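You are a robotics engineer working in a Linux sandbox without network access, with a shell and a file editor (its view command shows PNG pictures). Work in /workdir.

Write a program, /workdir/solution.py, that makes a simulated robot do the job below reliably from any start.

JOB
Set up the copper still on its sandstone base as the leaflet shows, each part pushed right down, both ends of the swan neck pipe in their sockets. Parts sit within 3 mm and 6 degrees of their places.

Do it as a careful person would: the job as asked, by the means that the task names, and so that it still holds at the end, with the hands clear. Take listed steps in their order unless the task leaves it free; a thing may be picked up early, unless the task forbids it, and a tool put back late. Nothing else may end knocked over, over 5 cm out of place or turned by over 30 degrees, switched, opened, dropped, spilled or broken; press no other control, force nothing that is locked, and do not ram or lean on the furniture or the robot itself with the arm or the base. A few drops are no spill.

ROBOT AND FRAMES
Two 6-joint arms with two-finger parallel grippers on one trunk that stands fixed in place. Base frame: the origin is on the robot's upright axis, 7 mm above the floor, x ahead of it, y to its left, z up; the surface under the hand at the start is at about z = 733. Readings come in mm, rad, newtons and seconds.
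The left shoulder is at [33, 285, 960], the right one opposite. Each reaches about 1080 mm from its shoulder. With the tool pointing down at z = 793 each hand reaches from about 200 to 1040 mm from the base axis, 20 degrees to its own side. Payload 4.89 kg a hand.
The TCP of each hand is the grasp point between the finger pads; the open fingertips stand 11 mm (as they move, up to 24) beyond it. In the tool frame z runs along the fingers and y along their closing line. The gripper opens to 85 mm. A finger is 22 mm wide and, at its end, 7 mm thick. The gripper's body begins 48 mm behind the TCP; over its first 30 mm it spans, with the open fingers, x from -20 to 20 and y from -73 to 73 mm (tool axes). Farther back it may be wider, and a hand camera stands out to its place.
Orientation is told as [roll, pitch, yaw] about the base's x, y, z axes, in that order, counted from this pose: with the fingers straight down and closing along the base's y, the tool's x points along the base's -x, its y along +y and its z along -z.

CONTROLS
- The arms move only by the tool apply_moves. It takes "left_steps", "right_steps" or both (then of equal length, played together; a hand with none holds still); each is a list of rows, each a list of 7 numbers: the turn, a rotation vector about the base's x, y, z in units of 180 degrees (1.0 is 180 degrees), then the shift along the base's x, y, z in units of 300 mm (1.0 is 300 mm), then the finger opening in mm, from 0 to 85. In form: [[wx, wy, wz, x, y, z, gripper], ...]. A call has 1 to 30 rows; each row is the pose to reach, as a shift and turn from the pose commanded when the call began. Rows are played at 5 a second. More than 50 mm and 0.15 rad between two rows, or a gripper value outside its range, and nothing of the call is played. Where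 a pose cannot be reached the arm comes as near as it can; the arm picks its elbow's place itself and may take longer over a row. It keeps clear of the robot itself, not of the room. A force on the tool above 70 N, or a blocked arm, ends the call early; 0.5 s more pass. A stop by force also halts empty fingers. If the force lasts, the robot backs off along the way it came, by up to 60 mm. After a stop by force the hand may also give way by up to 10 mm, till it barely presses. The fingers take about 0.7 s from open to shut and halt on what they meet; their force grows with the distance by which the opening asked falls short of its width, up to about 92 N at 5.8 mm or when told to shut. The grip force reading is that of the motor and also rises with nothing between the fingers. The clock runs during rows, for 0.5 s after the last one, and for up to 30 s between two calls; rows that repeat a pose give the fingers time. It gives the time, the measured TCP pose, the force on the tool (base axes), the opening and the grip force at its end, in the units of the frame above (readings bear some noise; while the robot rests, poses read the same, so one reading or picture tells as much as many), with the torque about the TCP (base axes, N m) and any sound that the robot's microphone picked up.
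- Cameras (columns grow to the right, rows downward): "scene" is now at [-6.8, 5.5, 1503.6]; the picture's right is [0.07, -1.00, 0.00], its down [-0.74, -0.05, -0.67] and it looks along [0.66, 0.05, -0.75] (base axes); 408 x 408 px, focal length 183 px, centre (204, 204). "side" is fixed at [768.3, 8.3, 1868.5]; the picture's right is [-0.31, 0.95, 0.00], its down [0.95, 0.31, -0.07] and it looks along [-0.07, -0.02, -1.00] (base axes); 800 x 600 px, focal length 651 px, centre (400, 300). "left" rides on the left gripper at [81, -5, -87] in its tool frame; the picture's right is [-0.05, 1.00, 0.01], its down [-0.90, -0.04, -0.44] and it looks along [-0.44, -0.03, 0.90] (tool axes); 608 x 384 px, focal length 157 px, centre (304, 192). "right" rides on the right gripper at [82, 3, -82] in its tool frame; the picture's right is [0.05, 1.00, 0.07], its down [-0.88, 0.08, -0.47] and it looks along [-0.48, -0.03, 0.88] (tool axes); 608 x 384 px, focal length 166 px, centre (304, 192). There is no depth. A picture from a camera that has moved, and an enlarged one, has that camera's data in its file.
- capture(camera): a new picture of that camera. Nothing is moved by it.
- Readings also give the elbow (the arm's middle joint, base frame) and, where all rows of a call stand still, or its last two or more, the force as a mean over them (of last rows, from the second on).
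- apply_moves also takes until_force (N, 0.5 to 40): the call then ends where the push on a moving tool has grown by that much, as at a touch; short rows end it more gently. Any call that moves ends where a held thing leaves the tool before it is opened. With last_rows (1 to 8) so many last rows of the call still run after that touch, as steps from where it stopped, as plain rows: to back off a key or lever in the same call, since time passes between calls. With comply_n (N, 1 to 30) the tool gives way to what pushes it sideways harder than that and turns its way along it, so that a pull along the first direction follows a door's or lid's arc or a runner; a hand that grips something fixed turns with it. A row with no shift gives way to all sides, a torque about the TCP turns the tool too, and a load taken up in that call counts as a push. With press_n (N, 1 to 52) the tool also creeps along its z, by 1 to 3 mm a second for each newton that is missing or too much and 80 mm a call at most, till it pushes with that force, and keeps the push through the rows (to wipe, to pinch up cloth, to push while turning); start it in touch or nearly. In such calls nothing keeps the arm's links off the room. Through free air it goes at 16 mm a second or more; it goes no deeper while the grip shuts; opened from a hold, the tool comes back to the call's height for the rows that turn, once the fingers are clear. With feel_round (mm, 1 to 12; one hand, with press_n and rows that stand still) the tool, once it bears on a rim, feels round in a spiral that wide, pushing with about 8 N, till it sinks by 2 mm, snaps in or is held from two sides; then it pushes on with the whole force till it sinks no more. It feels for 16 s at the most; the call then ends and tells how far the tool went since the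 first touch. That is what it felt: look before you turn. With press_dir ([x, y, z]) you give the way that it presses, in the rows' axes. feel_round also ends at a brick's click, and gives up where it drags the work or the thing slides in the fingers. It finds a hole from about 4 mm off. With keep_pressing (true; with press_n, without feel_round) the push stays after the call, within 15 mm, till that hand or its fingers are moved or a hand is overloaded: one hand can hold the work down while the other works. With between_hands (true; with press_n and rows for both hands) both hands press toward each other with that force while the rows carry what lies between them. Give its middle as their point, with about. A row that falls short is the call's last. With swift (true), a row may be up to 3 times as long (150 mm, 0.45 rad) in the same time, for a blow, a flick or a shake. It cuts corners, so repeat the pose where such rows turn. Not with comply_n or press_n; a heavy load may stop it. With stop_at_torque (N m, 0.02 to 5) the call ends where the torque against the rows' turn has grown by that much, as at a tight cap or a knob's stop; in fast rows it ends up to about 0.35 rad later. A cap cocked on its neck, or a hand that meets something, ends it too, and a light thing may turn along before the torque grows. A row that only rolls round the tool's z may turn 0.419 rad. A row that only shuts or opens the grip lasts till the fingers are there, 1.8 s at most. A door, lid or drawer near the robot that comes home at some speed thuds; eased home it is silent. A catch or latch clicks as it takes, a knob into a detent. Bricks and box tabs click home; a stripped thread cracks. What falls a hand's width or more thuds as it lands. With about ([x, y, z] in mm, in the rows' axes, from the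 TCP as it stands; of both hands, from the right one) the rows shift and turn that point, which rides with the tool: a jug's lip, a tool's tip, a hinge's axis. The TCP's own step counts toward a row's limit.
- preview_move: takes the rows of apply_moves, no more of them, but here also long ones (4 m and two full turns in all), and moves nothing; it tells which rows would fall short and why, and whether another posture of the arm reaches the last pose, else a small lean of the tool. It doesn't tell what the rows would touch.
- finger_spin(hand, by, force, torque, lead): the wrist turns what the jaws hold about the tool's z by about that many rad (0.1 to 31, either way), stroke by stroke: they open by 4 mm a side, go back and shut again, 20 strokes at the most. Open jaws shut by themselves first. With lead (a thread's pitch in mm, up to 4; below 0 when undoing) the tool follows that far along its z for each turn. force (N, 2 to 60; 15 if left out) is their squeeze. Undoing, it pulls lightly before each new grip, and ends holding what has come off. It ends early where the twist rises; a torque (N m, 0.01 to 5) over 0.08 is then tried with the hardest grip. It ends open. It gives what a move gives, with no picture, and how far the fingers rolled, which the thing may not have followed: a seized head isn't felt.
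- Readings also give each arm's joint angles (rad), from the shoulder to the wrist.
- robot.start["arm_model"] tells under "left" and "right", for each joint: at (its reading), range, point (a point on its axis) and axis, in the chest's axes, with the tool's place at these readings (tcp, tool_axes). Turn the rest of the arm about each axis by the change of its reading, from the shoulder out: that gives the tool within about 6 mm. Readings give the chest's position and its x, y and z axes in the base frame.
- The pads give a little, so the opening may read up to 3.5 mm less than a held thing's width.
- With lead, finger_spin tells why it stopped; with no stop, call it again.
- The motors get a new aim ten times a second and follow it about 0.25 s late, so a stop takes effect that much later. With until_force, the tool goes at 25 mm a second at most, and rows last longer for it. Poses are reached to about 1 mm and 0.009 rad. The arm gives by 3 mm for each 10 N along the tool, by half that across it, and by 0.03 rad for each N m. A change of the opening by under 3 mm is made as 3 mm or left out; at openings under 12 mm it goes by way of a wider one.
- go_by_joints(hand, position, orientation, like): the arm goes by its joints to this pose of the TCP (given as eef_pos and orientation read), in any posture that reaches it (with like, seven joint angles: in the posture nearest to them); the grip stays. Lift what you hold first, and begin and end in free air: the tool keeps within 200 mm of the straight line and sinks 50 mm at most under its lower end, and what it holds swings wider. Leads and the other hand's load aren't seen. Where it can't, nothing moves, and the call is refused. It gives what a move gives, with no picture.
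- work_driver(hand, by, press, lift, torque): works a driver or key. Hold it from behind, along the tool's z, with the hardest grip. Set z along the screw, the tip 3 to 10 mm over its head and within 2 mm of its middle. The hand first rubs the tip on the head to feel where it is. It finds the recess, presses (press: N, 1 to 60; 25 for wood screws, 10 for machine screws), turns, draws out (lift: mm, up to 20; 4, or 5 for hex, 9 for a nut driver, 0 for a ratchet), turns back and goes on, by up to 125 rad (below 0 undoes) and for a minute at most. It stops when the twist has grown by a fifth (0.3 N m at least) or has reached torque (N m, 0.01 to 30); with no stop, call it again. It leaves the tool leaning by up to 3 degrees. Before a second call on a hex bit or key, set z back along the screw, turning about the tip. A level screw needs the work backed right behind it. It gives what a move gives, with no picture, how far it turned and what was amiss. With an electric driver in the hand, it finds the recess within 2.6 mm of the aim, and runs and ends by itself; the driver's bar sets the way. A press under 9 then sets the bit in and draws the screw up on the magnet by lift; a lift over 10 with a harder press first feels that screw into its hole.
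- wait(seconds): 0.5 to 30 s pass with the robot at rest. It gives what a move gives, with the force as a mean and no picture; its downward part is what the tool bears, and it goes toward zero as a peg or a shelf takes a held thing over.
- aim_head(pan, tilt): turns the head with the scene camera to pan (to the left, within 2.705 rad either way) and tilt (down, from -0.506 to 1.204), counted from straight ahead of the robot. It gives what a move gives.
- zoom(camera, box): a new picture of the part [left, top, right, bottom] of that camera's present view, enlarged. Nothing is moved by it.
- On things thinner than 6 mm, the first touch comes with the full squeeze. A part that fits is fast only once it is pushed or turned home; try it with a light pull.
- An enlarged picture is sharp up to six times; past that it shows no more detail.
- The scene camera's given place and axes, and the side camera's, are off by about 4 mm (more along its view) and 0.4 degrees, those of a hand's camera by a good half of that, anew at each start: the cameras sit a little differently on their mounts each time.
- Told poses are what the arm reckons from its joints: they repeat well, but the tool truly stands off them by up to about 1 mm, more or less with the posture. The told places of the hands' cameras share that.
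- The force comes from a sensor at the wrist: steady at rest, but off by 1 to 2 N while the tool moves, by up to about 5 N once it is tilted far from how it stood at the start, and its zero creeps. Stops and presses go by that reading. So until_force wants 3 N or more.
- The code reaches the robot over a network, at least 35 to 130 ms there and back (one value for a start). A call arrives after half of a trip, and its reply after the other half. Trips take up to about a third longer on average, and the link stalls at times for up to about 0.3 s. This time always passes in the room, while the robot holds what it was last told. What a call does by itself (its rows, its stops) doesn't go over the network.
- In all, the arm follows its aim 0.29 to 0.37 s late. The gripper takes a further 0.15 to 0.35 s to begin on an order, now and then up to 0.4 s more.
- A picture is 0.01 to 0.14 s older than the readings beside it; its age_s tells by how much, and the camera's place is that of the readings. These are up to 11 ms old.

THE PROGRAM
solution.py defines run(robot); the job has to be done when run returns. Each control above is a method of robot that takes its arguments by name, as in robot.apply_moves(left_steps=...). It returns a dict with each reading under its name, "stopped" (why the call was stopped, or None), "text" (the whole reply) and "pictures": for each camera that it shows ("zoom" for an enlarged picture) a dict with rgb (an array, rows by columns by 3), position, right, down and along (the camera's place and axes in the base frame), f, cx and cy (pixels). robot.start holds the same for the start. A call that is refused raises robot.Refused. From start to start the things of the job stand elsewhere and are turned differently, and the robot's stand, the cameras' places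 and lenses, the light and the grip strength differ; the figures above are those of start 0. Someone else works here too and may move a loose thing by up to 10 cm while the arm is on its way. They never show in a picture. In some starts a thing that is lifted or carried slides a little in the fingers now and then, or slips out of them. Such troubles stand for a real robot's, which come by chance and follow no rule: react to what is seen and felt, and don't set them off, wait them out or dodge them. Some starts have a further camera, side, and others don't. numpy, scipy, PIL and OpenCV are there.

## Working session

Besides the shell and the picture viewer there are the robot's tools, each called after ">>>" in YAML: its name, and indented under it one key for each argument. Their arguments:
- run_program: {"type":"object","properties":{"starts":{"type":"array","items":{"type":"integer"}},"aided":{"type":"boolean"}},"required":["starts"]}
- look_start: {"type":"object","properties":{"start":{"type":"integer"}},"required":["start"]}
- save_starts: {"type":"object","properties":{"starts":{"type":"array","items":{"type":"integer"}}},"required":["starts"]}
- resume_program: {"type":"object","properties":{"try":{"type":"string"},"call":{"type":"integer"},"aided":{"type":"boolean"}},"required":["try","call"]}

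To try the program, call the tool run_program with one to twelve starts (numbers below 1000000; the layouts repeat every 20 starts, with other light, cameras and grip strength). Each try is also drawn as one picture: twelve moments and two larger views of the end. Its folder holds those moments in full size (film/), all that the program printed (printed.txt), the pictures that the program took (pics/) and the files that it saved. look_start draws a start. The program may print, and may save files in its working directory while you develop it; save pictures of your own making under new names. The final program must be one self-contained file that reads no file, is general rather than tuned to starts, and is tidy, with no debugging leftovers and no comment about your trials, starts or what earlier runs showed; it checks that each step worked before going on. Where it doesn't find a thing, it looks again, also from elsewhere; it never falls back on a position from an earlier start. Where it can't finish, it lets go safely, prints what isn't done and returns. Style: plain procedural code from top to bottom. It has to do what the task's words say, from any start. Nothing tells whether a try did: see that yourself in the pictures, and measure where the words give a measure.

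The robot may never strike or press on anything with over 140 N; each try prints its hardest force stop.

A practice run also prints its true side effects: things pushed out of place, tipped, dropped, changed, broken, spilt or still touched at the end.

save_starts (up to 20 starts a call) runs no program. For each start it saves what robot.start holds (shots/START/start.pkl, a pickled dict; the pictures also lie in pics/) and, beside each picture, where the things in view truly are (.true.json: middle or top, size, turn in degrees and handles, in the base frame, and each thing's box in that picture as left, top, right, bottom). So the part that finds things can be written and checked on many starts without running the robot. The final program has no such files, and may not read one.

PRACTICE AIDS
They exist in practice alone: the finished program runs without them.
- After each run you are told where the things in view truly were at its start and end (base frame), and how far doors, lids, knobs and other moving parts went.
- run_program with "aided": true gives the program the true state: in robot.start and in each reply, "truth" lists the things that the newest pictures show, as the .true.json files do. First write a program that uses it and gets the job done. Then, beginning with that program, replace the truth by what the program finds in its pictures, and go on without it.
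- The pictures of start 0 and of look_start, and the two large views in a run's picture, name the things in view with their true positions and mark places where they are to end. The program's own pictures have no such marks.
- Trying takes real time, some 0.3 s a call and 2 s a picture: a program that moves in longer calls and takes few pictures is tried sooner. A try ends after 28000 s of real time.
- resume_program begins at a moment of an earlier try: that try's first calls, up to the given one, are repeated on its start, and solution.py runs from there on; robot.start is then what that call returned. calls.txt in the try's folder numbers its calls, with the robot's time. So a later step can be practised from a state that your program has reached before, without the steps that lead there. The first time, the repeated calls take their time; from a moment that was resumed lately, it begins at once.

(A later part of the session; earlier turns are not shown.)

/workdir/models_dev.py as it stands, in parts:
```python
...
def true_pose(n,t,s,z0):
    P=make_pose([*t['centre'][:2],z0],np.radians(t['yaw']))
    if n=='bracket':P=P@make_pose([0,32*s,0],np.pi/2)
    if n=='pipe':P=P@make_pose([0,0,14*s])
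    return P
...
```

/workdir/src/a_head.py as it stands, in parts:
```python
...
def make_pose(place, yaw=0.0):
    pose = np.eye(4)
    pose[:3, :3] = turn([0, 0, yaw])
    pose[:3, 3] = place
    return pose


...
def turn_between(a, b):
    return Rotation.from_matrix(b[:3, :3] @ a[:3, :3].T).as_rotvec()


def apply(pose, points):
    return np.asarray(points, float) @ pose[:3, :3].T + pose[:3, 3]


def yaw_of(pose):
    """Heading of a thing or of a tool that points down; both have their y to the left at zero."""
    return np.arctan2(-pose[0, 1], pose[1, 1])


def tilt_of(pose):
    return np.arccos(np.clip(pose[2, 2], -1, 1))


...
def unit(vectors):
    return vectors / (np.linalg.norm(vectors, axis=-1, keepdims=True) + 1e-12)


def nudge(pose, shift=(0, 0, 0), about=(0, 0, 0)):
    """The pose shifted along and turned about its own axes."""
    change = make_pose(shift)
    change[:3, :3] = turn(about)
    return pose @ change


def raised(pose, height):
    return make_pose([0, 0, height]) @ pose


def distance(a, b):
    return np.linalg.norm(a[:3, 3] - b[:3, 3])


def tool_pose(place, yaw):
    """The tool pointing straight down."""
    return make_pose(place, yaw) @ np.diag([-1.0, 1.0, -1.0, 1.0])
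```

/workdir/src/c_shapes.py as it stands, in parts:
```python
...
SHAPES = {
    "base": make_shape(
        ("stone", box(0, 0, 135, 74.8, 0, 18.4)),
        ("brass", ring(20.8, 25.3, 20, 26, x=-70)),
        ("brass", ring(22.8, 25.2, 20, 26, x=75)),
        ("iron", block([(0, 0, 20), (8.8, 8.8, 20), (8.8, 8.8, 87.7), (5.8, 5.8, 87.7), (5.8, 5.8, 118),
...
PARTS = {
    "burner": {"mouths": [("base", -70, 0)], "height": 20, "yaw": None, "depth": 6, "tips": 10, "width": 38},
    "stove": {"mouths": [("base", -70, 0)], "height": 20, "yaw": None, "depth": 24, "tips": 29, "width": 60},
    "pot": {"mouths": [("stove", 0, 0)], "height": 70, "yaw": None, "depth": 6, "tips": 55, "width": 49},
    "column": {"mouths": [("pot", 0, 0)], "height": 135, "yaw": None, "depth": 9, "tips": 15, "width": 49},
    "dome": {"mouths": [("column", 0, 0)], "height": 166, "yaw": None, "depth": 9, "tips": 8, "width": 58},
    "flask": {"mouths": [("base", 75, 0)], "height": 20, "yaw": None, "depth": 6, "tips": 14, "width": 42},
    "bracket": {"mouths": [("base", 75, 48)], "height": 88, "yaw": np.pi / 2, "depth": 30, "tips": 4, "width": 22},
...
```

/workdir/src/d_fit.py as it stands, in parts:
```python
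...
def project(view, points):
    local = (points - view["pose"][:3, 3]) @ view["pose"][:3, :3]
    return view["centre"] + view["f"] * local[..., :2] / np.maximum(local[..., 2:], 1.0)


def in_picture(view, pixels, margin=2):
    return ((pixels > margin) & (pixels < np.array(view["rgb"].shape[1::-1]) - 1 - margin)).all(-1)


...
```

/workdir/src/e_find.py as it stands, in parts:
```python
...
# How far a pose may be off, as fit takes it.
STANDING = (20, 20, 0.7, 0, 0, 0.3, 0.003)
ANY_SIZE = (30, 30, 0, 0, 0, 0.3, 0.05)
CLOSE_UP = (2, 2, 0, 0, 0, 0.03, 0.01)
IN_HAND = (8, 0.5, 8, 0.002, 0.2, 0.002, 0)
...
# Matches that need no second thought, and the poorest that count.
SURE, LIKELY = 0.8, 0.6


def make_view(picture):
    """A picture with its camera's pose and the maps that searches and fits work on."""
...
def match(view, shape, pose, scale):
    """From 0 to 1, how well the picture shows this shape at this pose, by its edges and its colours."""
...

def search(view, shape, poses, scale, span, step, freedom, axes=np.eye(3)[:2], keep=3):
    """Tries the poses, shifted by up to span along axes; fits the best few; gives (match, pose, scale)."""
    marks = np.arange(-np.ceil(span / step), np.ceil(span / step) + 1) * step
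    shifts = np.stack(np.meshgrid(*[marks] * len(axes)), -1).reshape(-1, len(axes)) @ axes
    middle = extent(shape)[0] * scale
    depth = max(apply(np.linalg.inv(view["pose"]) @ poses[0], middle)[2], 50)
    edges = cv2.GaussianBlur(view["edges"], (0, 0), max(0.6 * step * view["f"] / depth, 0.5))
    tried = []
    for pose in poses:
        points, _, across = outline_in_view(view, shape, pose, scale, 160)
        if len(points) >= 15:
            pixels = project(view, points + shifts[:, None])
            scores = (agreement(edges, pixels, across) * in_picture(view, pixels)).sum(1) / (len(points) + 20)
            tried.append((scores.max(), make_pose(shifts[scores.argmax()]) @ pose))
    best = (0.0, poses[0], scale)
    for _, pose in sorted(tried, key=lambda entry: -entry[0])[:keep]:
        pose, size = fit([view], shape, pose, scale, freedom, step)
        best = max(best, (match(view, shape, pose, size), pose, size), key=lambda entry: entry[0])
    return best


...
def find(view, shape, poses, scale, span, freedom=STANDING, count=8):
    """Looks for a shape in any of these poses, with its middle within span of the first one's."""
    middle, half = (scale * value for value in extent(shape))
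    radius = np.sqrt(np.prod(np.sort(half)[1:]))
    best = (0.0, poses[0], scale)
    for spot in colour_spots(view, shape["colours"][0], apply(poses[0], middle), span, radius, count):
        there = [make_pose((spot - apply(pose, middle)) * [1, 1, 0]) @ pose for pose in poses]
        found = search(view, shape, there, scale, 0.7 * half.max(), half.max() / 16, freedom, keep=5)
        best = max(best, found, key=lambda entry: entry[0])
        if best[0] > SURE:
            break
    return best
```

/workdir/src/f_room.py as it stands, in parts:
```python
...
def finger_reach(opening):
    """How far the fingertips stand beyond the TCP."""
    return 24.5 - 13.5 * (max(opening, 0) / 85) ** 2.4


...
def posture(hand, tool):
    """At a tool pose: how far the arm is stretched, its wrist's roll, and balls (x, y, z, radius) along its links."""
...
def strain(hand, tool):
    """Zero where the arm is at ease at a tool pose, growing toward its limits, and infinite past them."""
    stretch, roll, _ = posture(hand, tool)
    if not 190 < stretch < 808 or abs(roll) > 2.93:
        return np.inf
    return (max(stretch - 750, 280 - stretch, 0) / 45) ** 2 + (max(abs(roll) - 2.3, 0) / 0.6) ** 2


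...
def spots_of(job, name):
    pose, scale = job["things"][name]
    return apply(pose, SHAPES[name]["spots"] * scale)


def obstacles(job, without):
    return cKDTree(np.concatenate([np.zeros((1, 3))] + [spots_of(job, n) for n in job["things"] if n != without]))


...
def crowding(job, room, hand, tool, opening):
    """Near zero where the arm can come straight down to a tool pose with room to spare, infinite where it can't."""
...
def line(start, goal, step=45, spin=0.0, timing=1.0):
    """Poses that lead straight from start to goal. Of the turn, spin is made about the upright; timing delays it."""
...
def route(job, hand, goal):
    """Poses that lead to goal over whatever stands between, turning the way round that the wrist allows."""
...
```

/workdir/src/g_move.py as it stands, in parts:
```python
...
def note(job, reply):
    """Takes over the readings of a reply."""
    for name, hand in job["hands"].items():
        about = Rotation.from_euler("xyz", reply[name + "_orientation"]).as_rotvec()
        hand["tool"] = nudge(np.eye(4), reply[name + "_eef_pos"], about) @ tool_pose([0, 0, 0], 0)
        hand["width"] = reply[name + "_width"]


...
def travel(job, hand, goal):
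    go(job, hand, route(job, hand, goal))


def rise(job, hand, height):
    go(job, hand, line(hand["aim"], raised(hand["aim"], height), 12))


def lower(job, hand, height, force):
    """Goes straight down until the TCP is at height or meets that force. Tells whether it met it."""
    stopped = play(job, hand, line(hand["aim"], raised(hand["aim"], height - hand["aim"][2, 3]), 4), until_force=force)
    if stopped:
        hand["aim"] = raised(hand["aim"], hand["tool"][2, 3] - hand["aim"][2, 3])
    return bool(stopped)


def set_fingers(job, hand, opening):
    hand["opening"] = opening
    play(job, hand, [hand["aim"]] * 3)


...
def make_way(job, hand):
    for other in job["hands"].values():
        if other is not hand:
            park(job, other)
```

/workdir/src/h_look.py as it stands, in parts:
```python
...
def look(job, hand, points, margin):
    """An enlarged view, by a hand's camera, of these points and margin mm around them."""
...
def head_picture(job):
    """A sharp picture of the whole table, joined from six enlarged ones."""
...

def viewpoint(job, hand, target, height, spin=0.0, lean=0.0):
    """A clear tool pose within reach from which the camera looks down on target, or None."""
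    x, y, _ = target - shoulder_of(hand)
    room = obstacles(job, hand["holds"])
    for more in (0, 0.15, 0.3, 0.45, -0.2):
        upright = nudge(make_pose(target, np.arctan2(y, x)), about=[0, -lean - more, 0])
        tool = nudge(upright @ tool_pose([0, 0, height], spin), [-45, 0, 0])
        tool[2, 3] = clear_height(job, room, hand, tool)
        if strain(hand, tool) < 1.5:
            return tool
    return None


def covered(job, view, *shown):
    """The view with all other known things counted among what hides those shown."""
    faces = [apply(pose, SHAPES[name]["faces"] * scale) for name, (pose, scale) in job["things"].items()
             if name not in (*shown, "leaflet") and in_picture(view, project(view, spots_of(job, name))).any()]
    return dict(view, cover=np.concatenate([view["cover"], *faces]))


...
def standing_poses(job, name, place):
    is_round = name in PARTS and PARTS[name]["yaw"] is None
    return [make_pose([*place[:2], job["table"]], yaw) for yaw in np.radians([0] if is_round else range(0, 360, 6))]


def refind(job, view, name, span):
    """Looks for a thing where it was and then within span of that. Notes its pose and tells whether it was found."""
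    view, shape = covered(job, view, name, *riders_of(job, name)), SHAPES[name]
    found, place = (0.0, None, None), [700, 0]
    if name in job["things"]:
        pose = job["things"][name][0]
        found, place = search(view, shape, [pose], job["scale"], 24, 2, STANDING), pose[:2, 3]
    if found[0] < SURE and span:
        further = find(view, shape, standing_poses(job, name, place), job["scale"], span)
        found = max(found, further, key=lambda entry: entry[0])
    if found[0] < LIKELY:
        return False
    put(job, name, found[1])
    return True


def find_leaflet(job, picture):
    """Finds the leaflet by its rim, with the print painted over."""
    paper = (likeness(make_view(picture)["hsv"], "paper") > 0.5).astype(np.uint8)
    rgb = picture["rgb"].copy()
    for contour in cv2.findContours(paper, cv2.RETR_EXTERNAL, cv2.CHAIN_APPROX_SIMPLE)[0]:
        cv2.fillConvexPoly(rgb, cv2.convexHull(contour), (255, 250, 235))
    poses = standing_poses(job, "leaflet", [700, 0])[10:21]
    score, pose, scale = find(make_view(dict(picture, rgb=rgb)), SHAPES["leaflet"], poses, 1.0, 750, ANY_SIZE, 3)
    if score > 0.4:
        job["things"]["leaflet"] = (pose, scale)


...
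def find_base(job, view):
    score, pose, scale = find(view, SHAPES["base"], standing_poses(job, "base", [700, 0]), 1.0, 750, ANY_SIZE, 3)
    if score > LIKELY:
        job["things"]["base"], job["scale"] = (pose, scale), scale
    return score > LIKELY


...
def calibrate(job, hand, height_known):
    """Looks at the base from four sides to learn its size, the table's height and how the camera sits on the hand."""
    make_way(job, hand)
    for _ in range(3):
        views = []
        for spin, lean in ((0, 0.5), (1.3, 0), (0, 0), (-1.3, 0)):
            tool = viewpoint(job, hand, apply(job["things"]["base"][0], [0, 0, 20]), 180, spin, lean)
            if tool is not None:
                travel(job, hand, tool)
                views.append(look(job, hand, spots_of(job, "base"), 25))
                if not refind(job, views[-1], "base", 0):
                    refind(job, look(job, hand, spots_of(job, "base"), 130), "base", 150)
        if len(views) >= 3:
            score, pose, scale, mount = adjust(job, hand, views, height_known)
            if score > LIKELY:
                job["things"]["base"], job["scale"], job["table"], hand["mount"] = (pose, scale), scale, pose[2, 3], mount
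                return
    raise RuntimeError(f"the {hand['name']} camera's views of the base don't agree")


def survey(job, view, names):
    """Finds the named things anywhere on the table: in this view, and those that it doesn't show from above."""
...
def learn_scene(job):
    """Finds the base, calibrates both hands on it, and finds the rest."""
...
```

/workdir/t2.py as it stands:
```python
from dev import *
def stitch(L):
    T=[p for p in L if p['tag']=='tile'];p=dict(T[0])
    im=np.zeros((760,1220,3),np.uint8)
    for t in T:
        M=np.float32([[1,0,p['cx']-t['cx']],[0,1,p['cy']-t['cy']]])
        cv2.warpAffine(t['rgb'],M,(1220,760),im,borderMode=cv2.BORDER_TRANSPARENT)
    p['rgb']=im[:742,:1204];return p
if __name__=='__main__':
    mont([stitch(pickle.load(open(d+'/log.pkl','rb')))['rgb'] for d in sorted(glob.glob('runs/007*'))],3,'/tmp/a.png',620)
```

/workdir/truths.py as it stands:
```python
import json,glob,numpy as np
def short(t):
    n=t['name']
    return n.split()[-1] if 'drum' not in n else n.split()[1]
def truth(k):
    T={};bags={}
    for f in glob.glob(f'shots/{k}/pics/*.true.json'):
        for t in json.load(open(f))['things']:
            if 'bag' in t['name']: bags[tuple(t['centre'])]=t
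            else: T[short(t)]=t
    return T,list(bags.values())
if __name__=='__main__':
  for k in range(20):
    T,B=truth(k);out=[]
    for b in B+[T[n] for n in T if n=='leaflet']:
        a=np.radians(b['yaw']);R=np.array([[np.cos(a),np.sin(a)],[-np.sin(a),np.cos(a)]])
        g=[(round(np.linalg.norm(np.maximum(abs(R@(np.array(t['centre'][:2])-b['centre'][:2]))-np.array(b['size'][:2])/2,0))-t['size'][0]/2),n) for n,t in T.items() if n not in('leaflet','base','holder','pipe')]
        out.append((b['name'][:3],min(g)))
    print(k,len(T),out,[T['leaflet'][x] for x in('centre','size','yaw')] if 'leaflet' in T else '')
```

```bash
cd /workdir && cat > sub.py <<'E'
def sub(f,a,b):
    f='/workdir/src/'+f if '/' not in f else f
    s=open(f).read();assert s.count(a)>=1,(f,a);open(f,'w').write(s.replace(a,b))
E
python3 - <<'E'
from sub import sub
sub('e_find.py','STANDING = (20, 20, 0.7, 0, 0, 0.3, 0.003)','STANDING = (20, 20, 0, 0, 0, 0.3, 0.003)')
sub('h_look.py','def viewpoint(job, hand, target, height, spin=0.0, lean=0.0):','def viewpoint(job, hand, target, height, spin=0.0, lean=0.0, aside=0.0):')
sub('h_look.py','[-45, 0, 0])','[-45, aside, 0])')
sub('h_look.py','''        for spin, lean in ((0, 0.5), (1.3, 0), (0, 0), (-1.3, 0)):
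            tool = viewpoint(job, hand, apply(job["things"]["base"][0], [0, 0, 20]), 180, spin, lean)
''','''        for stance in ((1.4, 0, 60), (0, 0.55, -90), (0, 0.55, 90), (-1.4, 0, -60)):
            tool = viewpoint(job, hand, apply(job["things"]["base"][0], [0, 0, 20]), 165, *stance)
''')
sub('h_look.py','''    poses = standing_poses(job, "leaflet", [700, 0])[10:21]
    score, pose, scale = find(make_view(dict(picture, rgb=rgb)), SHAPES["leaflet"], poses, 1.0, 750, ANY_SIZE, 3)
''','''    view, poses = make_view(dict(picture, rgb=rgb)), standing_poses(job, "leaflet", [700, 0])[10:21]
    score, pose, scale = best_of(find(view, SHAPES["leaflet"], poses, size, 750, ANY_SIZE, 3) for size in SIZES)
''')
sub('h_look.py','''    score, pose, scale = find(view, SHAPES["base"], standing_poses(job, "base", [700, 0]), 1.0, 750, ANY_SIZE, 3)
''','''    poses = standing_poses(job, "base", [700, 0])
    score, pose, scale = best_of(find(view, SHAPES["base"], poses, size, 750, ANY_SIZE, 3) for size in SIZES)
''')
sub('h_look.py','''        further = find(view, shape, standing_poses(job, name, place), job["scale"], span)
        found = max(found, further, key=lambda entry: entry[0])
''','''        found = best_of([found, find(view, shape, standing_poses(job, name, place), job["scale"], span)])
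''')
sub('e_find.py','''SURE, LIKELY = 0.8, 0.6
''','''SURE, LIKELY = 0.8, 0.6
SIZES = (0.93, 1.0, 1.07)
''')
sub('e_find.py','''def search(''','''def best_of(findings):
    return max(findings, key=lambda finding: finding[0], default=(0.0, None, None))


def search(''')
sub('e_find.py','''    best = (0.0, poses[0], scale)
    for _, pose in sorted(tried, key=lambda entry: -entry[0])[:keep]:
        pose, size = fit([view], shape, pose, scale, freedom, step)
        best = max(best, (match(view, shape, pose, size), pose, size), key=lambda entry: entry[0])
    return best
''','''    fits = [fit([view], shape, pose, scale, freedom, step) for _, pose in sorted(tried, key=lambda t: -t[0])[:keep]]
    return best_of((match(view, shape, pose, size), pose, size) for pose, size in fits)
''')
sub('e_find.py','''    best = (0.0, poses[0], scale)
    for spot''','''    best = best_of([])
    for spot''')
sub('e_find.py','''        found = search(view, shape, there, scale, 0.7 * half.max(), half.max() / 16, freedom, keep=5)
        best = max(best, found, key=lambda entry: entry[0])
''','''        best = best_of([best, search(view, shape, there, scale, 0.7 * half.max(), half.max() / 16, freedom, keep=5)])
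''')
sub('h_look.py','found, place = (0.0, None, None), [700, 0]','found, place = best_of([]), [700, 0]')
E
cat > src/i_job.py <<'E'


# ---------------------------------------------------------------- choosing a grip

def seat_of(job, name):
    """Where a part is to end, going by the things that take it."""
    part, scale, things = PARTS[name], job["scale"], job["things"]
    mouths = np.array([apply(things[host][0], [x * scale, y * scale, 0]) for host, x, y in part["mouths"]])
    x, y, _ = mouths[-1] - mouths[0]
    yaw = np.arctan2(y, x) if len(mouths) > 1 else yaw_of(things["base"][0]) + (part["yaw"] or 0)
    return make_pose([*mouths.mean(0)[:2], job["table"] + part["height"] * scale], yaw)


def opening_for(job, name, spare):
    return min(PARTS[name]["width"] * job["scale"] + spare, 85)


def grip_on(job, name, spin, lean):
    """The tool's pose in a part's frame, spun about the part's axis and leaning about the closing line."""
    pivot = PARTS[name]["tips"] * job["scale"] + 9 * np.cos(lean) + 11 * abs(np.sin(lean))
    tool = nudge(tool_pose([0, 0, pivot], spin), about=[0, lean, 0])
    return nudge(tool, [0, 0, 9 - finger_reach(opening_for(job, name, 0))])


def peek_pose(name, tool):
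    """A pose above and beside this one, from which the camera sees past the held part to its seat."""
    aside = unit(tool[:3, 0] * [-1, -1, 0]) * (45 + 60 * tool[2, 0])
    return make_pose(aside) @ raised(tool, PARTS[name]["depth"] + 55)


def effort(job, room, hand, tool, above, opening):
    """What it costs a hand to come to a tool pose by way of the pose above."""
    cost = max(strain(hand, tool), strain(hand, above))
    if cost < np.inf:
        cost += crowding(job, room, hand, tool, opening)
        cost += 0.25 * abs(posture(hand, tool)[1] - posture(hand, hand["aim"])[1])
    return cost


def best_placing(job, room, hand, name, load):
    """The least cost of bringing a part so held to its seat, and the part's spin there."""
    seat, options = seat_of(job, name), []
    for spin in SPINS if PARTS[name]["yaw"] is None else [0.0]:
        tool = nudge(seat, about=[0, 0, spin]) @ np.linalg.inv(load)
        options.append((effort(job, room, hand, tool, peek_pose(name, tool), opening_for(job, name, 14)), spin))
    return min(options)


def best_grip(job, name):
    """The hand and the tool pose with which a part is most easily both taken and put in its seat."""
    pose, room, is_round = job["things"][name][0], obstacles(job, name), PARTS[name]["yaw"] is None
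    least, best = np.inf, None
    for lean in (0, 0.25, -0.25, 0.5, -0.5, 0.75, -0.75):
        for hand in job["hands"].values():
            placings = {}
            for spin in SPINS if is_round else [0.0, np.pi]:
                cost = 5 * abs(lean) + (name == "bracket" and spin != 0)
                tool, held = pose @ grip_on(job, name, spin, lean), 0.0 if is_round else spin
                if cost < least:
                    cost += effort(job, room, hand, tool, raised(tool, HOVER), opening_for(job, name, 20))
                    cost += distance(hand["aim"], tool) / 600
                if cost < least:
                    if held not in placings:
                        load = np.linalg.inv(grip_on(job, name, held, lean))
                        placings[held] = best_placing(job, room, hand, name, load)[0]
                    if cost + placings[held] < least:
                        least, best = cost + placings[held], (hand, tool)
    if best is None:
        raise RuntimeError(f"no hand can take the {name} to its seat")
    return best


# ---------------------------------------------------------------- taking a part

def look_before_taking(job, hand, name):
    """Finds a part and its neighbours anew from above."""
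    name = "holder" if name == "pipe" and job["pipe in holder"] else name
    view = look(job, hand, spots_of(job, name), 125)
    if not refind(job, view, name, 150):
        raise RuntimeError(f"the {name} is not where it was")
    for other in list(job["things"]):
        loose = other not in (name, "leaflet", "pipe", *job["seated"])
        if loose and in_picture(view, project(view, spots_of(job, other))).mean() > 0.8:
            refind(job, view, other, 0)


def take(job, name):
    """Picks a part up. Gives the hand, which then knows its load: the part's pose in the tool frame."""
    shape, scale = SHAPES[name], job["scale"]
    hand, grip = best_grip(job, name)
    for _ in range(4):
        make_way(job, hand)
        hand["opening"] = opening_for(job, name, 20)
        travel(job, hand, raised(grip, HOVER))
        look_before_taking(job, hand, name)
        hand, grip = best_grip(job, name)
        if distance(hand["aim"], raised(grip, HOVER)) < 40:
            break
    else:
        raise RuntimeError(f"the {name} doesn't stay in one place")
    travel(job, hand, raised(grip, (shape["faces"][..., 2].max() - PARTS[name]["tips"]) * scale + 2))
    if lower(job, hand, grip[2, 3], 8):
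        raise RuntimeError(f"the fingers met something on their way down to the {name}")
    view = covered(job, look(job, hand, spots_of(job, name), 15), name)
    score, pose, size = search(view, shape, [job["things"][name][0]], scale, 4, 1, CLOSE_UP)
    if score < LIKELY - 0.1:
        raise RuntimeError(f"the {name} is not between the fingers")
    job["things"][name] = (pose, size)
    set_fingers(job, hand, 0)
    if not -7 < hand["width"] - opening_for(job, name, 0) < 3:
        set_fingers(job, hand, opening_for(job, name, 20))
        raise RuntimeError(f"the fingers didn't close on the {name}")
    hand["holds"], hand["load"] = name, squared(np.linalg.inv(hand["tool"]) @ pose)
    job["pipe in holder"] &= name != "pipe"
    rise(job, hand, 24)
    return hand


def squared(load):
    """A part's pose in the tool frame once the fingers have centred it and turned its y along their closing line."""
    y, z = np.array([0, np.copysign(1, load[1, 1]), 0]), unit(load[:3, 2] * [1, 0, 1])
    pose = make_pose(load[:3, 3] * [1, 0, 1])
    pose[:3, :3] = np.c_[np.cross(y, z), y, z]
    return pose


# ---------------------------------------------------------------- putting it in

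def check_load(job, hand, view):
    """Finds how the part now lies in the fingers, in which it may have slid."""
    name, tool = hand["holds"], hand["tool"]
    shape, size, axes = SHAPES[name], job["things"][name][1], tool[:3, [0, 2]].T
    pose = fit([view], shape, tool @ hand["load"], size, IN_HAND, 1.0)[0]
    found = (match(view, shape, pose, size) + 0.03, pose, size)
    poses = [nudge(tool, about=[0, angle, 0]) @ hand["load"] for angle in np.linspace(-0.42, 0.42, 13)]
    score, pose, _ = best_of([found, search(view, shape, poses, size, 14, 1.2, IN_HAND, axes)])
    if score < LIKELY - 0.15:
        raise RuntimeError(f"the {name} doesn't show in the fingers")
    hand["load"] = np.linalg.inv(tool) @ pose


def held_spots(job, hand):
    return apply(hand["tool"] @ hand["load"], SHAPES[hand["holds"]]["spots"] * job["scale"])


def check_seat(job, hand):
    """Finds the base and the things that take the held part anew."""
    name, things = hand["holds"], job["things"]
    for margin, span in ((20, 0), (130, 150)):
        view = look(job, hand, np.r_[spots_of(job, "base"), held_spots(job, hand)], margin)
        check_load(job, hand, view)
        things[name] = (hand["tool"] @ hand["load"], things[name][1])
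        if refind(job, view, "base", span):
            break
    else:
        raise RuntimeError("the base is not where it was")
    for host, _, _ in PARTS[name]["mouths"]:
        if host != "base":
            score, pose, size = search(covered(job, view, host), SHAPES[host], [things[host][0]], job["scale"], 2, 1, CLOSE_UP)
            if score < LIKELY - 0.15:
                raise RuntimeError(f"the {host} doesn't show in its place")
            things[host] = (pose, size)


def push_home(job, hand, goal):
    """Lowers the held part till it bears, and pushes it down. Gives how far it stays above goal."""
    for force in (6, 16, 30):
        if not lower(job, hand, goal[2, 3] - 6 - 0.6 * force, force):
            raise RuntimeError(f"the {hand['holds']} met nothing in its seat")
        high = hand["tool"][2, 3] - goal[2, 3]
        if force > 6 and high < 2.5:
            break
    return high


def insert(job, hand):
    """Brings the held part to its seat and pushes it right down."""
    name = hand["holds"]
    entry = PARTS[name]["depth"] * job["scale"] + 10
    make_way(job, hand)
    cost, spin = best_placing(job, obstacles(job, name), hand, name, hand["load"])
    if cost == np.inf:
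        raise RuntimeError(f"the {name} can't be brought to its seat as it is held")

    def goal():
        return nudge(seat_of(job, name), about=[0, 0, spin]) @ np.linalg.inv(hand["load"])

    travel(job, hand, peek_pose(name, goal()))
    check_seat(job, hand)
    travel(job, hand, raised(goal(), entry))
    check_load(job, hand, look(job, hand, held_spots(job, hand), 15))
    go(job, hand, line(hand["aim"], raised(goal(), entry - 4), 12))
    high = push_home(job, hand, goal())
    if high >= 2.5:
        raise RuntimeError(f"the {name} stops {high:.0f} mm short of its seat")


def release(job, hand):
    name = hand["holds"]
    job["things"][name] = (hand["tool"] @ hand["load"], job["things"][name][1])
    hand["holds"] = None
    set_fingers(job, hand, opening_for(job, name, 14))
    rise(job, hand, 60)


def sits(job, view, name):
    """Whether the view shows a part in its seat."""
    seat, (pose, size) = seat_of(job, name), job["things"][name]
    view, pose = covered(job, view, name), make_pose([*pose[:2, 3], seat[2, 3]], yaw_of(pose))
    score, pose, size = search(view, SHAPES[name], [pose], size, 1, 1, CLOSE_UP)
    if score < LIKELY or distance(pose, seat) > 2.8:
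        return False
    job["things"][name] = (pose, size)
    return True


def take_stock(job, name):
    """After trouble: sees whether the part is still held, takes the hands clear, and finds what is out of place."""
    for hand in job["hands"].values():
        set_fingers(job, hand, hand["opening"])
        if hand["holds"] and hand["width"] < opening_for(job, name, -9):
            hand["holds"] = None
    if not any(hand["holds"] for hand in job["hands"].values()):
        wanted = "holder" if name == "pipe" and job["pipe in holder"] else name
        view = make_view(head_picture(job))
        job["things"].pop(wanted, None)
        if survey(job, view, [wanted]):
            raise RuntimeError(f"the {wanted} is nowhere to be seen")


def install(job, name):
    """Puts one part in its seat, with further attempts where a step fails."""
    for attempt in range(5):
        if attempt or name not in job["things"]:
            take_stock(job, name)
        try:
            hand = next((hand for hand in job["hands"].values() if hand["holds"]), None) or take(job, name)
            insert(job, hand)
            release(job, hand)
            if sits(job, look(job, hand, spots_of(job, name), 20), name):
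                job["seated"].append(name)
                return
            print(f"The {name} doesn't sit right.")
        except RuntimeError as trouble:
            print(f"Trouble: {trouble}.")
    raise RuntimeError(f"the {name} won't go in")


def begin(robot):
    """All that the program knows, in one dict; things maps a name to a pose and a scale."""
    job = {"robot": robot, "hands": {"left": {"side": 1}, "right": {"side": -1}}, "things": {}, "seated": [],
           "table": 740.0, "scale": 1.0, "pipe in holder": True}
    note(job, robot.start)
    for name, hand in job["hands"].items():
        lens = make_view(robot.start["pictures"][name])
        hand.update(name=name, aim=hand["tool"], opening=85, holds=None, lens=lens,
                    mount=np.linalg.inv(hand["tool"]) @ lens["pose"])
    return job


def run(robot):
    job = begin(robot)
    try:
        learn_scene(job)
        for name in PARTS:
            install(job, name)
    except (RuntimeError, robot.Refused) as trouble:
        print(f"Stopped: {trouble}.")
    make_way(job, None)
    print("Not in place:", ", ".join(name for name in PARTS if name not in job["seated"]) or "nothing")
E
cat >> src/c_shapes.py <<'E'
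SPINS = np.radians(range(0, 360, 15))
HOVER = 90
E
cat > hook.py <<'E'


# ---- development hook
import pickle as _pk, time as _t, sys as _sys
_LOG=[];_J={};_T=[]
def _p(*a): _T.append(' '.join(str(x) for x in a))
def _wrap(name,after):
    f=globals()[name]
    def g(*a,**k):
        before={h:dict(v) for h,v in _J['job']['hands'].items()} if 'job' in _J else None
        r=f(*a,**k);after(r,before,*a,**k);return r
    globals()[name]=g
np.set_printoptions(precision=1,suppress=True,linewidth=200)
_wrap('begin',lambda r,b,*a:_J.update(job=r))
def _note(r,b,job,reply):
    _J['r']=reply
    if reply.get('stopped') and 'changed by as much' not in reply['stopped']: print(reply['time_s'],'STOP',reply['stopped'])
    ex={k:v for k,v in reply.items() if k not in('text','truth','pictures','stopped','time_s','arm_model') and not k.startswith(('left_','right_','chest','head','stopped')) and 'allow' not in k}
    if ex:_p(reply['time_s'],'EXTRA',ex)
_wrap('note',_note)
def _look(v,b,job,hand,*a):
    _LOG.append(dict(rgb=v['rgb'],pose=v['pose'],f=v['f'],centre=v['centre'],tool=v['tool'],width=hand['width'],hand=hand['name'],holds=hand['holds'],load=hand.get('load'),things=dict(job['things']),seated=list(job['seated']),table=job['table'],scale=job['scale'],t=_J['r']['time_s'],tag=_sys._getframe(2).f_code.co_name,part=_J.get('part')))
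_wrap('look',_look)
def _head(p,b,job):
    v=make_view(p);_LOG.append(dict(rgb=v['rgb'],pose=v['pose'],f=v['f'],centre=v['centre'],things=dict(job['things']),seated=list(job['seated']),table=job['table'],scale=job['scale'],t=_J['r']['time_s'],tag='head',part=_J.get('part')))
_wrap('head_picture',_head)
def _search(r,b,view,shape,poses,scale,*a,**k):
    fr=_sys._getframe(2).f_code.co_name
    if fr!='find':_p('   ',len(_LOG)-1,fr,[n for n in SHAPES if SHAPES[n] is shape][0],f'{r[0]:.2f}',*(((r[1]-poses[len(poses)//2])[:3,3],f'{r[2]/_J["job"]["scale"]:.3f}') if r[1] is not None else ()))
_wrap('search',_search)
_wrap('find',lambda r,b,view,shape,*a,**k:_p('   ',len(_LOG)-1,'FIND',[n for n in SHAPES if SHAPES[n] is shape][0],f'{r[0]:.2f}',*((r[1][:3,3],f'{np.degrees(tilt_of(r[1])):.0f}') if r[1] is not None else ())))
_wrap('adjust',lambda r,b,job,hand,*a:_p('adjust',f'{r[0]:.2f}',r[1][:3,3],f'yaw {np.degrees(yaw_of(r[1])):.1f} len {r[2]*270:.1f}',(r[3]-hand['mount'])[:3,3]))
def _load(r,b,job,hand,view):
    a=b[hand['name']]['load'];_p('    load change',(hand['load']-a)[:3,3],np.degrees(turn_between(a,hand['load'])),'w',hand['width'])
_wrap('check_load',_load)
_wrap('lower',lambda r,b,job,hand,h,force:_p('    lower',force,r,'z',hand['tool'][2,3],'dev',(hand['tool']-hand['aim'])[:3,3],_J['r'][hand['name']+'_force']))
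_wrap('push_home',lambda r,b,job,hand,goal,*a:_p('    HIGH',hand['holds'],f'{r:.1f}',_J['r']['time_s']))
_wrap('best_grip',lambda r,b,job,name:(_J.update(part=name),_p(_J['r']['time_s'],'GRIP',name,r[0]['name'],r[1][:3,3],f'yaw {np.degrees(yaw_of(r[1])):.0f} lean {np.degrees(np.arcsin(r[1][2,0])):.0f}')))
_run=run;_print=print
def print(*a):_p('!!',_J['r']['time_s'],*a);_print(_J['r']['time_s'],*a)
def run(robot):
    try:_run(robot)
    finally:
        _pk.dump(_LOG,open('log.pkl','wb'));open('trace.txt','w').write('\n'.join(_T)+'\n');_print('cpu',round(_t.process_time()))
E
cat > build.sh <<'E'
#!/bin/bash
cd /workdir; cat src/*.py > solution.py; [ "$1" = final ] || cat hook.py >> solution.py; python3 -c "exec(open('solution.py').read())"
E
chmod +x build.sh; ./build.sh
cat > t9.py <<'E'
# plan all layouts offline
from models_dev import *
from truths import truth
from t2 import stitch
np.set_printoptions(precision=0,suppress=True,linewidth=160)
for k in range(20):
    T,_=truth(k);T['holder']=T['pipe'];s=T['base']['size'][0]/270;z0=T['base']['foot_top_z'][0]
    job={'things':{n:(true_pose(n,T[n],s,z0),s if n!='leaflet' else T[n]['size'][0]/425) for n in T},'scale':s,'table':z0,'seated':[],'pipe in holder':True,
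      'hands':{n:dict(name=n,side=g,aim=tool_pose([440,560*g,1120],0),holds=None,width=85,opening=85) for n,g in(('left',1),('right',-1))}}
    for d in glob.glob(f'runs/00[57]_start{k}')+glob.glob(f'runs/007_start{k+20}'):
        if 'leaflet' not in T:find_leaflet(job,stitch(pickle.load(open(d+'/log.pkl','rb'))))
    out=[];t0=time.time()
    for n in PARTS:
        if n in T:
          try:
            h,g=best_grip(job,n);load=squared(np.linalg.inv(g)@job['things'][n][0]);room=obstacles(job,n);h['width']=h['opening']=opening_for(job,n,20)
            W=route(job,h,raised(g,90));c0=crowding(job,room,h,g,opening_for(job,n,20));h['aim']=g;h['holds']=n;h['load']=load
            c,sp=best_placing(job,room,h,n,load);goal=nudge(seat_of(job,n),about=[0,0,sp])@np.linalg.inv(load)
            W+=route(job,h,peek_pose(n,goal));h['holds']=None;h['aim']=raised(goal,60)
            st=max(posture(h,p)[0] for p in W);ro=max(abs(posture(h,p)[1]) for p in W)
            out.append(f"{n[:3]}:{h['name'][0]}{np.degrees(np.arcsin(g[2,0])):.0f}/{c0:.0f}/{c:.0f}"+(f' ST{st:.0f}' if st>810 else '')+(f' RO{ro:.2f}' if ro>3 else ''))
            for o in job['hands'].values():
                if o is not h:o['aim']=tool_pose([440,560*o['side'],1120],0)
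          except RuntimeError as e:out.append('FAIL '+n)
        job['things'][n]=(seat_of(job,n),s)
    print(k,'leaflet' in job['things'],f'{time.time()-t0:.0f}s',*out)
E
python3 t9.py
```

```text
0 True 3s bur:l0/0/1 sto:r0/0/0 pot:r0/0/0 col:l0/0/0 dom:r0/1/0 fla:r-29/0/1 bra:r0/2/4 coo:r0/0/0 pip:r0/0/0
1 True 4s bur:r0/0/1 sto:r0/0/0 pot:l0/0/0 col:l0/0/0 dom:r0/0/0 fla:r-14/0/1 bra:l0/2/4 coo:l0/0/0 pip:r0/0/0
2 True 3s bur:r0/0/1 sto:l0/0/0 pot:l0/0/0 col:l0/0/0 dom:r0/0/1 fla:l-14/0/1 bra:r0/2/4 coo:r0/0/0 pip:r0/0/1
3 False 2s bur:r0/1/1 sto:r0/0/0 pot:l0/0/0 col:l0/0/0 dom:l0/1/0 fla:r-14/0/1 bra:r0/2/3 coo:r0/0/0 pip:r0/0/0
4 True 3s bur:l0/0/1 sto:l0/0/0 pot:l0/0/0 col:l0/0/0 dom:r0/1/1 fla:r-14/0/1 bra:r-14/7/3 ST824 coo:r0/0/0 pip:r0/0/0
5 True 4s bur:l0/0/1 sto:r0/0/0 pot:r0/0/0 col:l0/0/0 dom:l0/0/1 fla:r-14/0/1 bra:r0/2/3 coo:r0/0/0 pip:r0/0/0
6 True 3s bur:r0/0/1 sto:r0/0/0 pot:r0/0/0 col:l0/0/1 dom:r14/1/0 fla:r-14/0/1 bra:r-14/5/3 coo:l-29/0/0 pip:r0/0/0
7 True 3s bur:l0/0/1 sto:l0/0/0 pot:l0/0/0 col:l-14/0/0 dom:l0/1/0 fla:r-14/0/1 bra:r-14/1/3 coo:l0/1/0 pip:r-29/0/0
8 True 3s bur:r0/0/1 sto:r0/0/0 pot:r0/0/0 col:r0/0/0 dom:r0/0/0 fla:l-14/0/1 bra:l-14/1/3 coo:r0/0/0 pip:r0/0/0
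9 True 3s bur:l0/0/1 sto:l0/0/0 pot:l0/0/0 col:l0/0/0 dom:l0/0/0 fla:r-14/0/1 bra:r0/2/3 coo:l0/0/0 pip:r-14/0/1
10 True 4s bur:l0/1/1 sto:r0/0/1 pot:r0/0/0 col:r0/0/1 dom:l0/0/0 fla:r-14/0/1 bra:r-14/1/3 coo:l0/0/0 pip:l43/4/0
11 True 3s bur:l0/0/1 sto:r0/0/0 pot:l0/0/0 col:r0/1/0 dom:l0/1/0 fla:r-14/0/1 bra:r0/2/3 coo:l0/0/0 pip:r0/0/0
12 True 3s bur:l0/0/1 sto:r-29/1/0 pot:l0/0/0 col:l0/0/0 dom:l0/0/1 fla:l-29/0/3 bra:r-14/3/2 coo:r0/0/0 pip:r0/0/1
13 True 3s bur:l0/1/1 sto:l0/0/0 pot:l0/0/0 col:r0/0/0 dom:r0/0/0 fla:r-14/0/1 bra:r0/2/3 coo:l0/0/0 pip:r0/0/0
14 True 4s bur:l-14/0/1 sto:l0/0/0 pot:l0/0/0 col:l0/0/0 dom:l29/2/0 fla:l-14/0/1 bra:l0/2/3 coo:r-29/4/0 pip:l-14/0/1
15 True 3s bur:r0/0/1 sto:r0/0/0 pot:l0/0/0 col:r0/0/0 dom:r0/1/0 fla:l-14/0/1 bra:l0/2/4 coo:l0/0/0 pip:r0/0/0
16 True 3s bur:l0/0/1 sto:l0/0/0 pot:l0/0/0 col:l0/0/0 dom:l0/1/0 fla:r-14/0/1 bra:r0/2/3 coo:r0/0/0 pip:r0/0/0
17 True 3s bur:l0/0/1 sto:l0/0/0 pot:l0/0/0 col:l0/0/0 dom:l0/0/0 fla:l-14/0/1 bra:r0/2/3 coo:r0/0/0 pip:r0/0/1
18 True 3s bur:l0/0/1 sto:l0/0/0 pot:l0/0/0 col:l0/0/0 dom:l0/0/0 fla:r-14/0/1 bra:r0/2/3 coo:r0/0/0 pip:r0/0/0
19 True 3s bur:r0/0/1 sto:l0/0/0 pot:l0/0/0 col:l0/0/0 dom:r0/0/1 fla:l-14/0/1 bra:l0/2/3 coo:l0/0/0 pip:r0/0/1
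```

```bash
cd /workdir && python3 - <<'E'
from sub import sub
sub('i_job.py','cost = 5 * abs(lean) + (name == "bracket" and spin != 0)','cost = 10 * abs(lean) + 3 * (name == "bracket" and spin != 0)')
sub('c_shapes.py','"tips": 14, "width": 42','"tips": 17, "width": 42')
E
./build.sh; python3 t9.py | sed -E 's/ [a-z]{3}:[lr]0\/[0-2]\/[0-4]//g'
```

```text
0 True 3s bra:l0/3/4
1 True 3s
2 True 3s
3 False 2s
4 True 3s bra:r-14/7/3 ST824
5 True 3s
6 True 3s dom:r14/1/0 bra:r-14/5/3 coo:l-29/0/0
7 True 3s col:l-14/0/0 pip:r-29/0/0
8 True 2s
9 True 2s pip:r-14/0/1
10 True 3s bra:r-14/1/3 pip:l43/4/0
11 True 3s
12 True 3s sto:r-29/1/0 fla:l14/0/5 bra:r-14/3/2
13 True 3s
14 True 3s bur:l-14/0/1 dom:l29/2/0 coo:r-29/4/0 pip:l-14/0/1
15 True 3s
16 True 2s
17 True 3s
18 True 3s
19 True 3s
```

>>> run_program:
  starts: [100,101,106,114]

```text
start 100: the program crashed; ended at 253 s after 153 calls; force stops 3, the hardest at 78 N; side effects: still flask is still touched; picture: runs/009_start100/film.png
truly, at the start (base frame, mm): sandstone still base middle [615.0, 51.0, 791.0], turned 13.0 degrees; brass spirit burner middle [683.0, 312.0, 753.0], turned -31.0 degrees; iron stove drum middle [677.0, -326.0, 761.0], turned 131.0 degrees; copper still pot middle [496.0, 308.0, 769.0], turned -66.0 degrees; brass herb column middle [837.0, 294.0, 753.0], turned 11.0 degrees; copper onion dome middle [752.0, -299.0, 762.0], turned -13.0 degrees; blue scent flask middle [845.0, 122.0, 763.0], turned 152.0 degrees; iron ring bracket middle [670.0, -196.0, 745.0], turned 115.0 degrees; copper cooler drum middle [841.0, -130.0, 776.0], turned -4.0 degrees; copper swan neck pipe middle [851.0, -318.0, 794.0], turned -82.0 degrees; pipe holder middle [851.0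, -318.0, 771.0], turned -82.0 degrees
truly, at the end (base frame, mm): sandstone still base middle [615.0, 50.0, 791.0], turned 13.0 degrees; brass spirit burner middle [549.0, 34.0, 772.0], turned -47.0 degrees; iron stove drum middle [549.0, 35.0, 780.0], turned 164.0 degrees; copper still pot middle [549.0, 36.0, 837.0], turned -88.0 degrees; brass herb column middle [550.0, 37.0, 885.0], turned -26.0 degrees; copper onion dome middle [549.0, 37.0, 924.0], turned 15.0 degrees; blue scent flask middle [439.0, 560.0, 1097.0], turned -158.0 degrees; iron ring bracket middle [670.0, -196.0, 745.0], turned 115.0 degrees; copper cooler drum middle [841.0, -130.0, 776.0], turned -4.0 degrees; copper swan neck pipe middle [851.0, -318.0, 794.0], turned -82.0 degrees
57.4 Trouble: the burner is not between the fingers.
229.7 229.7 STOP stopped in row 2 (left hand): the force on the tool passed its limit at 71 N (the readings are from after the stop); the commanded pose is now the measured one
229.7 Trouble: stopped in row 2 (left hand): the force on the tool passed its limit at 71 N (the readings are from after the stop); the commanded pose is now the measured one.
234.6 234.6 STOP stopped in row 4 (left hand): the force on the tool passed its limit at 71 N (the readings are from after the stop); the commanded pose is now the measured one
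234.6 Trouble: stopped in row 4 (left hand): the force on the tool passed its limit at 71 N (the readings are from after the stop); the commanded pose is now the measured one.
238.9 Trouble: the left hand fell short.
244.2 244.2 STOP stopped in row 4 (left hand): the force on the tool passed its limit at 78 N (the readings are from after the stop); the commanded pose is now the measured one
244.2 Trouble: stopped in row 4 (left hand): the force on the tool passed its limit at 78 N (the readings are from after the stop); the commanded pose is now the measured one.
249.7 Trouble: the left hand fell short.
249.7 Stopped: the flask won't go in.
cpu 15
Traceback (most recent call last):
  File "solution.py", line 1129, in run
    try:_run(robot)
        ~~~~^^^^^^^
  File "solution.py", line 1086, in run
    make_way(job, None)
    ~~~~~~~~^^^^^^^^^^^
  File "solution.py", line 624, in make_way
    park(job, other)
    ~~~~^^^^^^^^^^^^
  File "solution.py", line 618, in park
    travel(job, hand, goal)
    ~~~~~~^^^^^^^^^^^^^^^^^
  File "solution.py", line 594, in travel
    go(job, hand, route(job, hand, goal))
    ~~^^^^^^^^^^^^^^^^^^^^^^^^^^^^^^^^^^^
  File "solution.py", line 590, in go
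    raise RuntimeError(stopped or f"the {hand['name']} hand fell short")
RuntimeError: the left hand fell short

start 101: the program ran to its end; ended at 173 s after 133 calls; force stops 0; side effects: none; picture: runs/009_start101/film.png
truly, at the start (base frame, mm): sandstone still base middle [635.0, -2.0, 800.0], turned -76.0 degrees; brass spirit burner middle [554.0, -371.0, 763.0], turned -168.0 degrees; iron stove drum middle [561.0, 223.0, 771.0], turned -82.0 degrees; copper still pot middle [570.0, 414.0, 779.0], turned -95.0 degrees; brass herb column middle [780.0, 122.0, 763.0], turned -11.0 degrees; copper onion dome middle [843.0, -28.0, 772.0], turned 35.0 degrees; blue scent flask middle [479.0, 232.0, 773.0], turned -130.0 degrees; iron ring bracket middle [560.0, -249.0, 756.0], turned 87.0 degrees; copper cooler drum middle [510.0, -98.0, 785.0], turned -2.0 degrees; copper swan neck pipe middle [670.0, -301.0, 803.0], turned -103.0 degrees; pipe holder middle [670.0, -302.0, 781.0], turned -103.0 degrees; leaflet middle [978.0, 262.0, 870.0], turned -91.0 degrees
truly, at the end (base frame, mm): sandstone still base middle [635.0, -2.0, 800.0], turned -76.0 degrees; brass spirit burner middle [620.0, 63.0, 782.0], turned -145.0 degrees; iron stove drum middle [619.0, 62.0, 790.0], turned -97.0 degrees; copper still pot middle [535.0, 427.0, 778.0], turned -162.0 degrees; brass herb column middle [780.0, 122.0, 763.0], turned -11.0 degrees; copper onion dome middle [843.0, -28.0, 772.0], turned 35.0 degrees; blue scent flask middle [479.0, 232.0, 773.0], turned -130.0 degrees; iron ring bracket middle [560.0, -249.0, 756.0], turned 87.0 degrees; copper cooler drum middle [510.0, -98.0, 785.0], turned -2.0 degrees; copper swan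 neck pipe middle [670.0, -301.0, 803.0], turned -103.0 degrees
52.5 Trouble: the burner is not between the fingers.
122.4 122.4 STOP stopped in row 5 (left hand): the held thing left the tool; the commanded pose is now the measured one
122.4 Trouble: stopped in row 5 (left hand): the held thing left the tool; the commanded pose is now the measured one.
133.5 Trouble: the pot is not where it was.
145.3 Trouble: the pot is not where it was.
157.1 Trouble: the pot is not where it was.
169.0 Trouble: the pot is not where it was.
169.0 Stopped: the pot won't go in.
172.6 Not in place: pot, column, dome, flask, bracket, cooler, pipe
cpu 17

start 106: the program ran to its end; ended at 223 s after 152 calls; force stops 0; side effects: still helmet is still touched; picture: runs/009_start106/film.png
truly, at the start (base frame, mm): sandstone still base middle [784.0, -88.0, 812.0], turned -83.0 degrees; brass spirit burner middle [559.0, -84.0, 771.0], turned -1.0 degrees; iron stove drum middle [655.0, -238.0, 779.0], turned 30.0 degrees; copper still pot middle [610.0, -339.0, 789.0], turned 22.0 degrees; brass herb column middle [716.0, 177.0, 771.0], turned -103.0 degrees; copper onion dome middle [1015.0, -305.0, 780.0], turned -17.0 degrees; blue scent flask middle [622.0, 114.0, 781.0], turned -111.0 degrees; iron ring bracket middle [930.0, -139.0, 762.0], turned -41.0 degrees; copper cooler drum middle [917.0, 91.0, 796.0], turned -2.0 degrees; copper swan neck pipe middle [908.0, -358.0, 816.0], turned -70.0 degrees; pipe holder middle [908.0, -358.0, 791.0], turned -70.0 degrees
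truly, at the end (base frame, mm): sandstone still base middle [784.0, -93.0, 812.0], turned -83.0 degrees; brass spirit burner middle [773.0, -19.0, 792.0], turned -8.0 degrees; iron stove drum middle [774.0, -19.0, 801.0], turned 51.0 degrees; copper still pot middle [774.0, -20.0, 863.0], turned 45.0 degrees; brass herb column middle [774.0, -21.0, 914.0], turned 158.0 degrees; copper onion dome middle [437.0, -560.0, 1121.0], turned 133.0 degrees; blue scent flask middle [622.0, 114.0, 781.0], turned -111.0 degrees; iron ring bracket middle [930.0, -139.0, 762.0], turned -41.0 degrees; copper cooler drum middle [917.0, 91.0, 796.0], turned -2.0 degrees; copper swan neck pipe middle [908.0, -358.0, 816.0], turned -70.0 degrees
172.5 Trouble: the dome stops 9 mm short of its seat.
184.0 Trouble: the dome stops 10 mm short of its seat.
195.6 Trouble: the dome stops 9 mm short of its seat.
206.8 Trouble: the dome stops 9 mm short of its seat.
218.3 Trouble: the dome stops 9 mm short of its seat.
218.3 Stopped: the dome won't go in.
223.1 Not in place: dome, flask, bracket, cooler, pipe
cpu 17

start 114: the program ran to its end; ended at 190 s after 127 calls; force stops 0; side effects: still helmet is still touched; picture: runs/009_start114/film.png
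truly, at the start (base frame, mm): sandstone still base middle [745.0, 204.0, 793.0], turned -159.0 degrees; brass spirit burner middle [664.0, -275.0, 757.0], turned 82.0 degrees; iron stove drum middle [772.0, 62.0, 764.0], turned 80.0 degrees; copper still pot middle [857.0, 418.0, 773.0], turned 28.0 degrees; brass herb column middle [556.0, 364.0, 757.0], turned -62.0 degrees; copper onion dome middle [910.0, -77.0, 765.0], turned -158.0 degrees; blue scent flask middle [686.0, 544.0, 766.0], turned 28.0 degrees; iron ring bracket middle [577.0, -14.0, 749.0], turned -29.0 degrees; copper cooler drum middle [966.0, -19.0, 779.0], turned 123.0 degrees; copper swan neck pipe middle [767.0, -122.0, 796.0], turned -60.0 degrees; pipe holder middle [767.0, -122.0, 774.0], turned -60.0 degrees
truly, at the end (base frame, mm): sandstone still base middle [747.0, 204.0, 793.0], turned -159.0 degrees; brass spirit burner middle [808.0, 226.0, 776.0], turned 117.0 degrees; iron stove drum middle [807.0, 227.0, 783.0], turned 85.0 degrees; copper still pot middle [807.0, 228.0, 837.0], turned 20.0 degrees; brass herb column middle [808.0, 229.0, 882.0], turned -72.0 degrees; copper onion dome middle [437.0, 560.0, 1114.0], turned 24.0 degrees; blue scent flask middle [686.0, 544.0, 766.0], turned 28.0 degrees; iron ring bracket middle [577.0, -14.0, 749.0], turned -29.0 degrees; copper cooler drum middle [966.0, -19.0, 779.0], turned 123.0 degrees; copper swan neck pipe middle [767.0, -122.0, 796.0], turned -60.0 degrees
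163.0 Trouble: the base is not where it was.
168.0 Trouble: the base is not where it was.
173.0 Trouble: the base is not where it was.
177.9 Trouble: the base is not where it was.
182.9 Trouble: the base is not where it was.
182.9 Stopped: the dome won't go in.
190.2 Not in place: dome, flask, bracket, cooler, pipe
cpu 18
```

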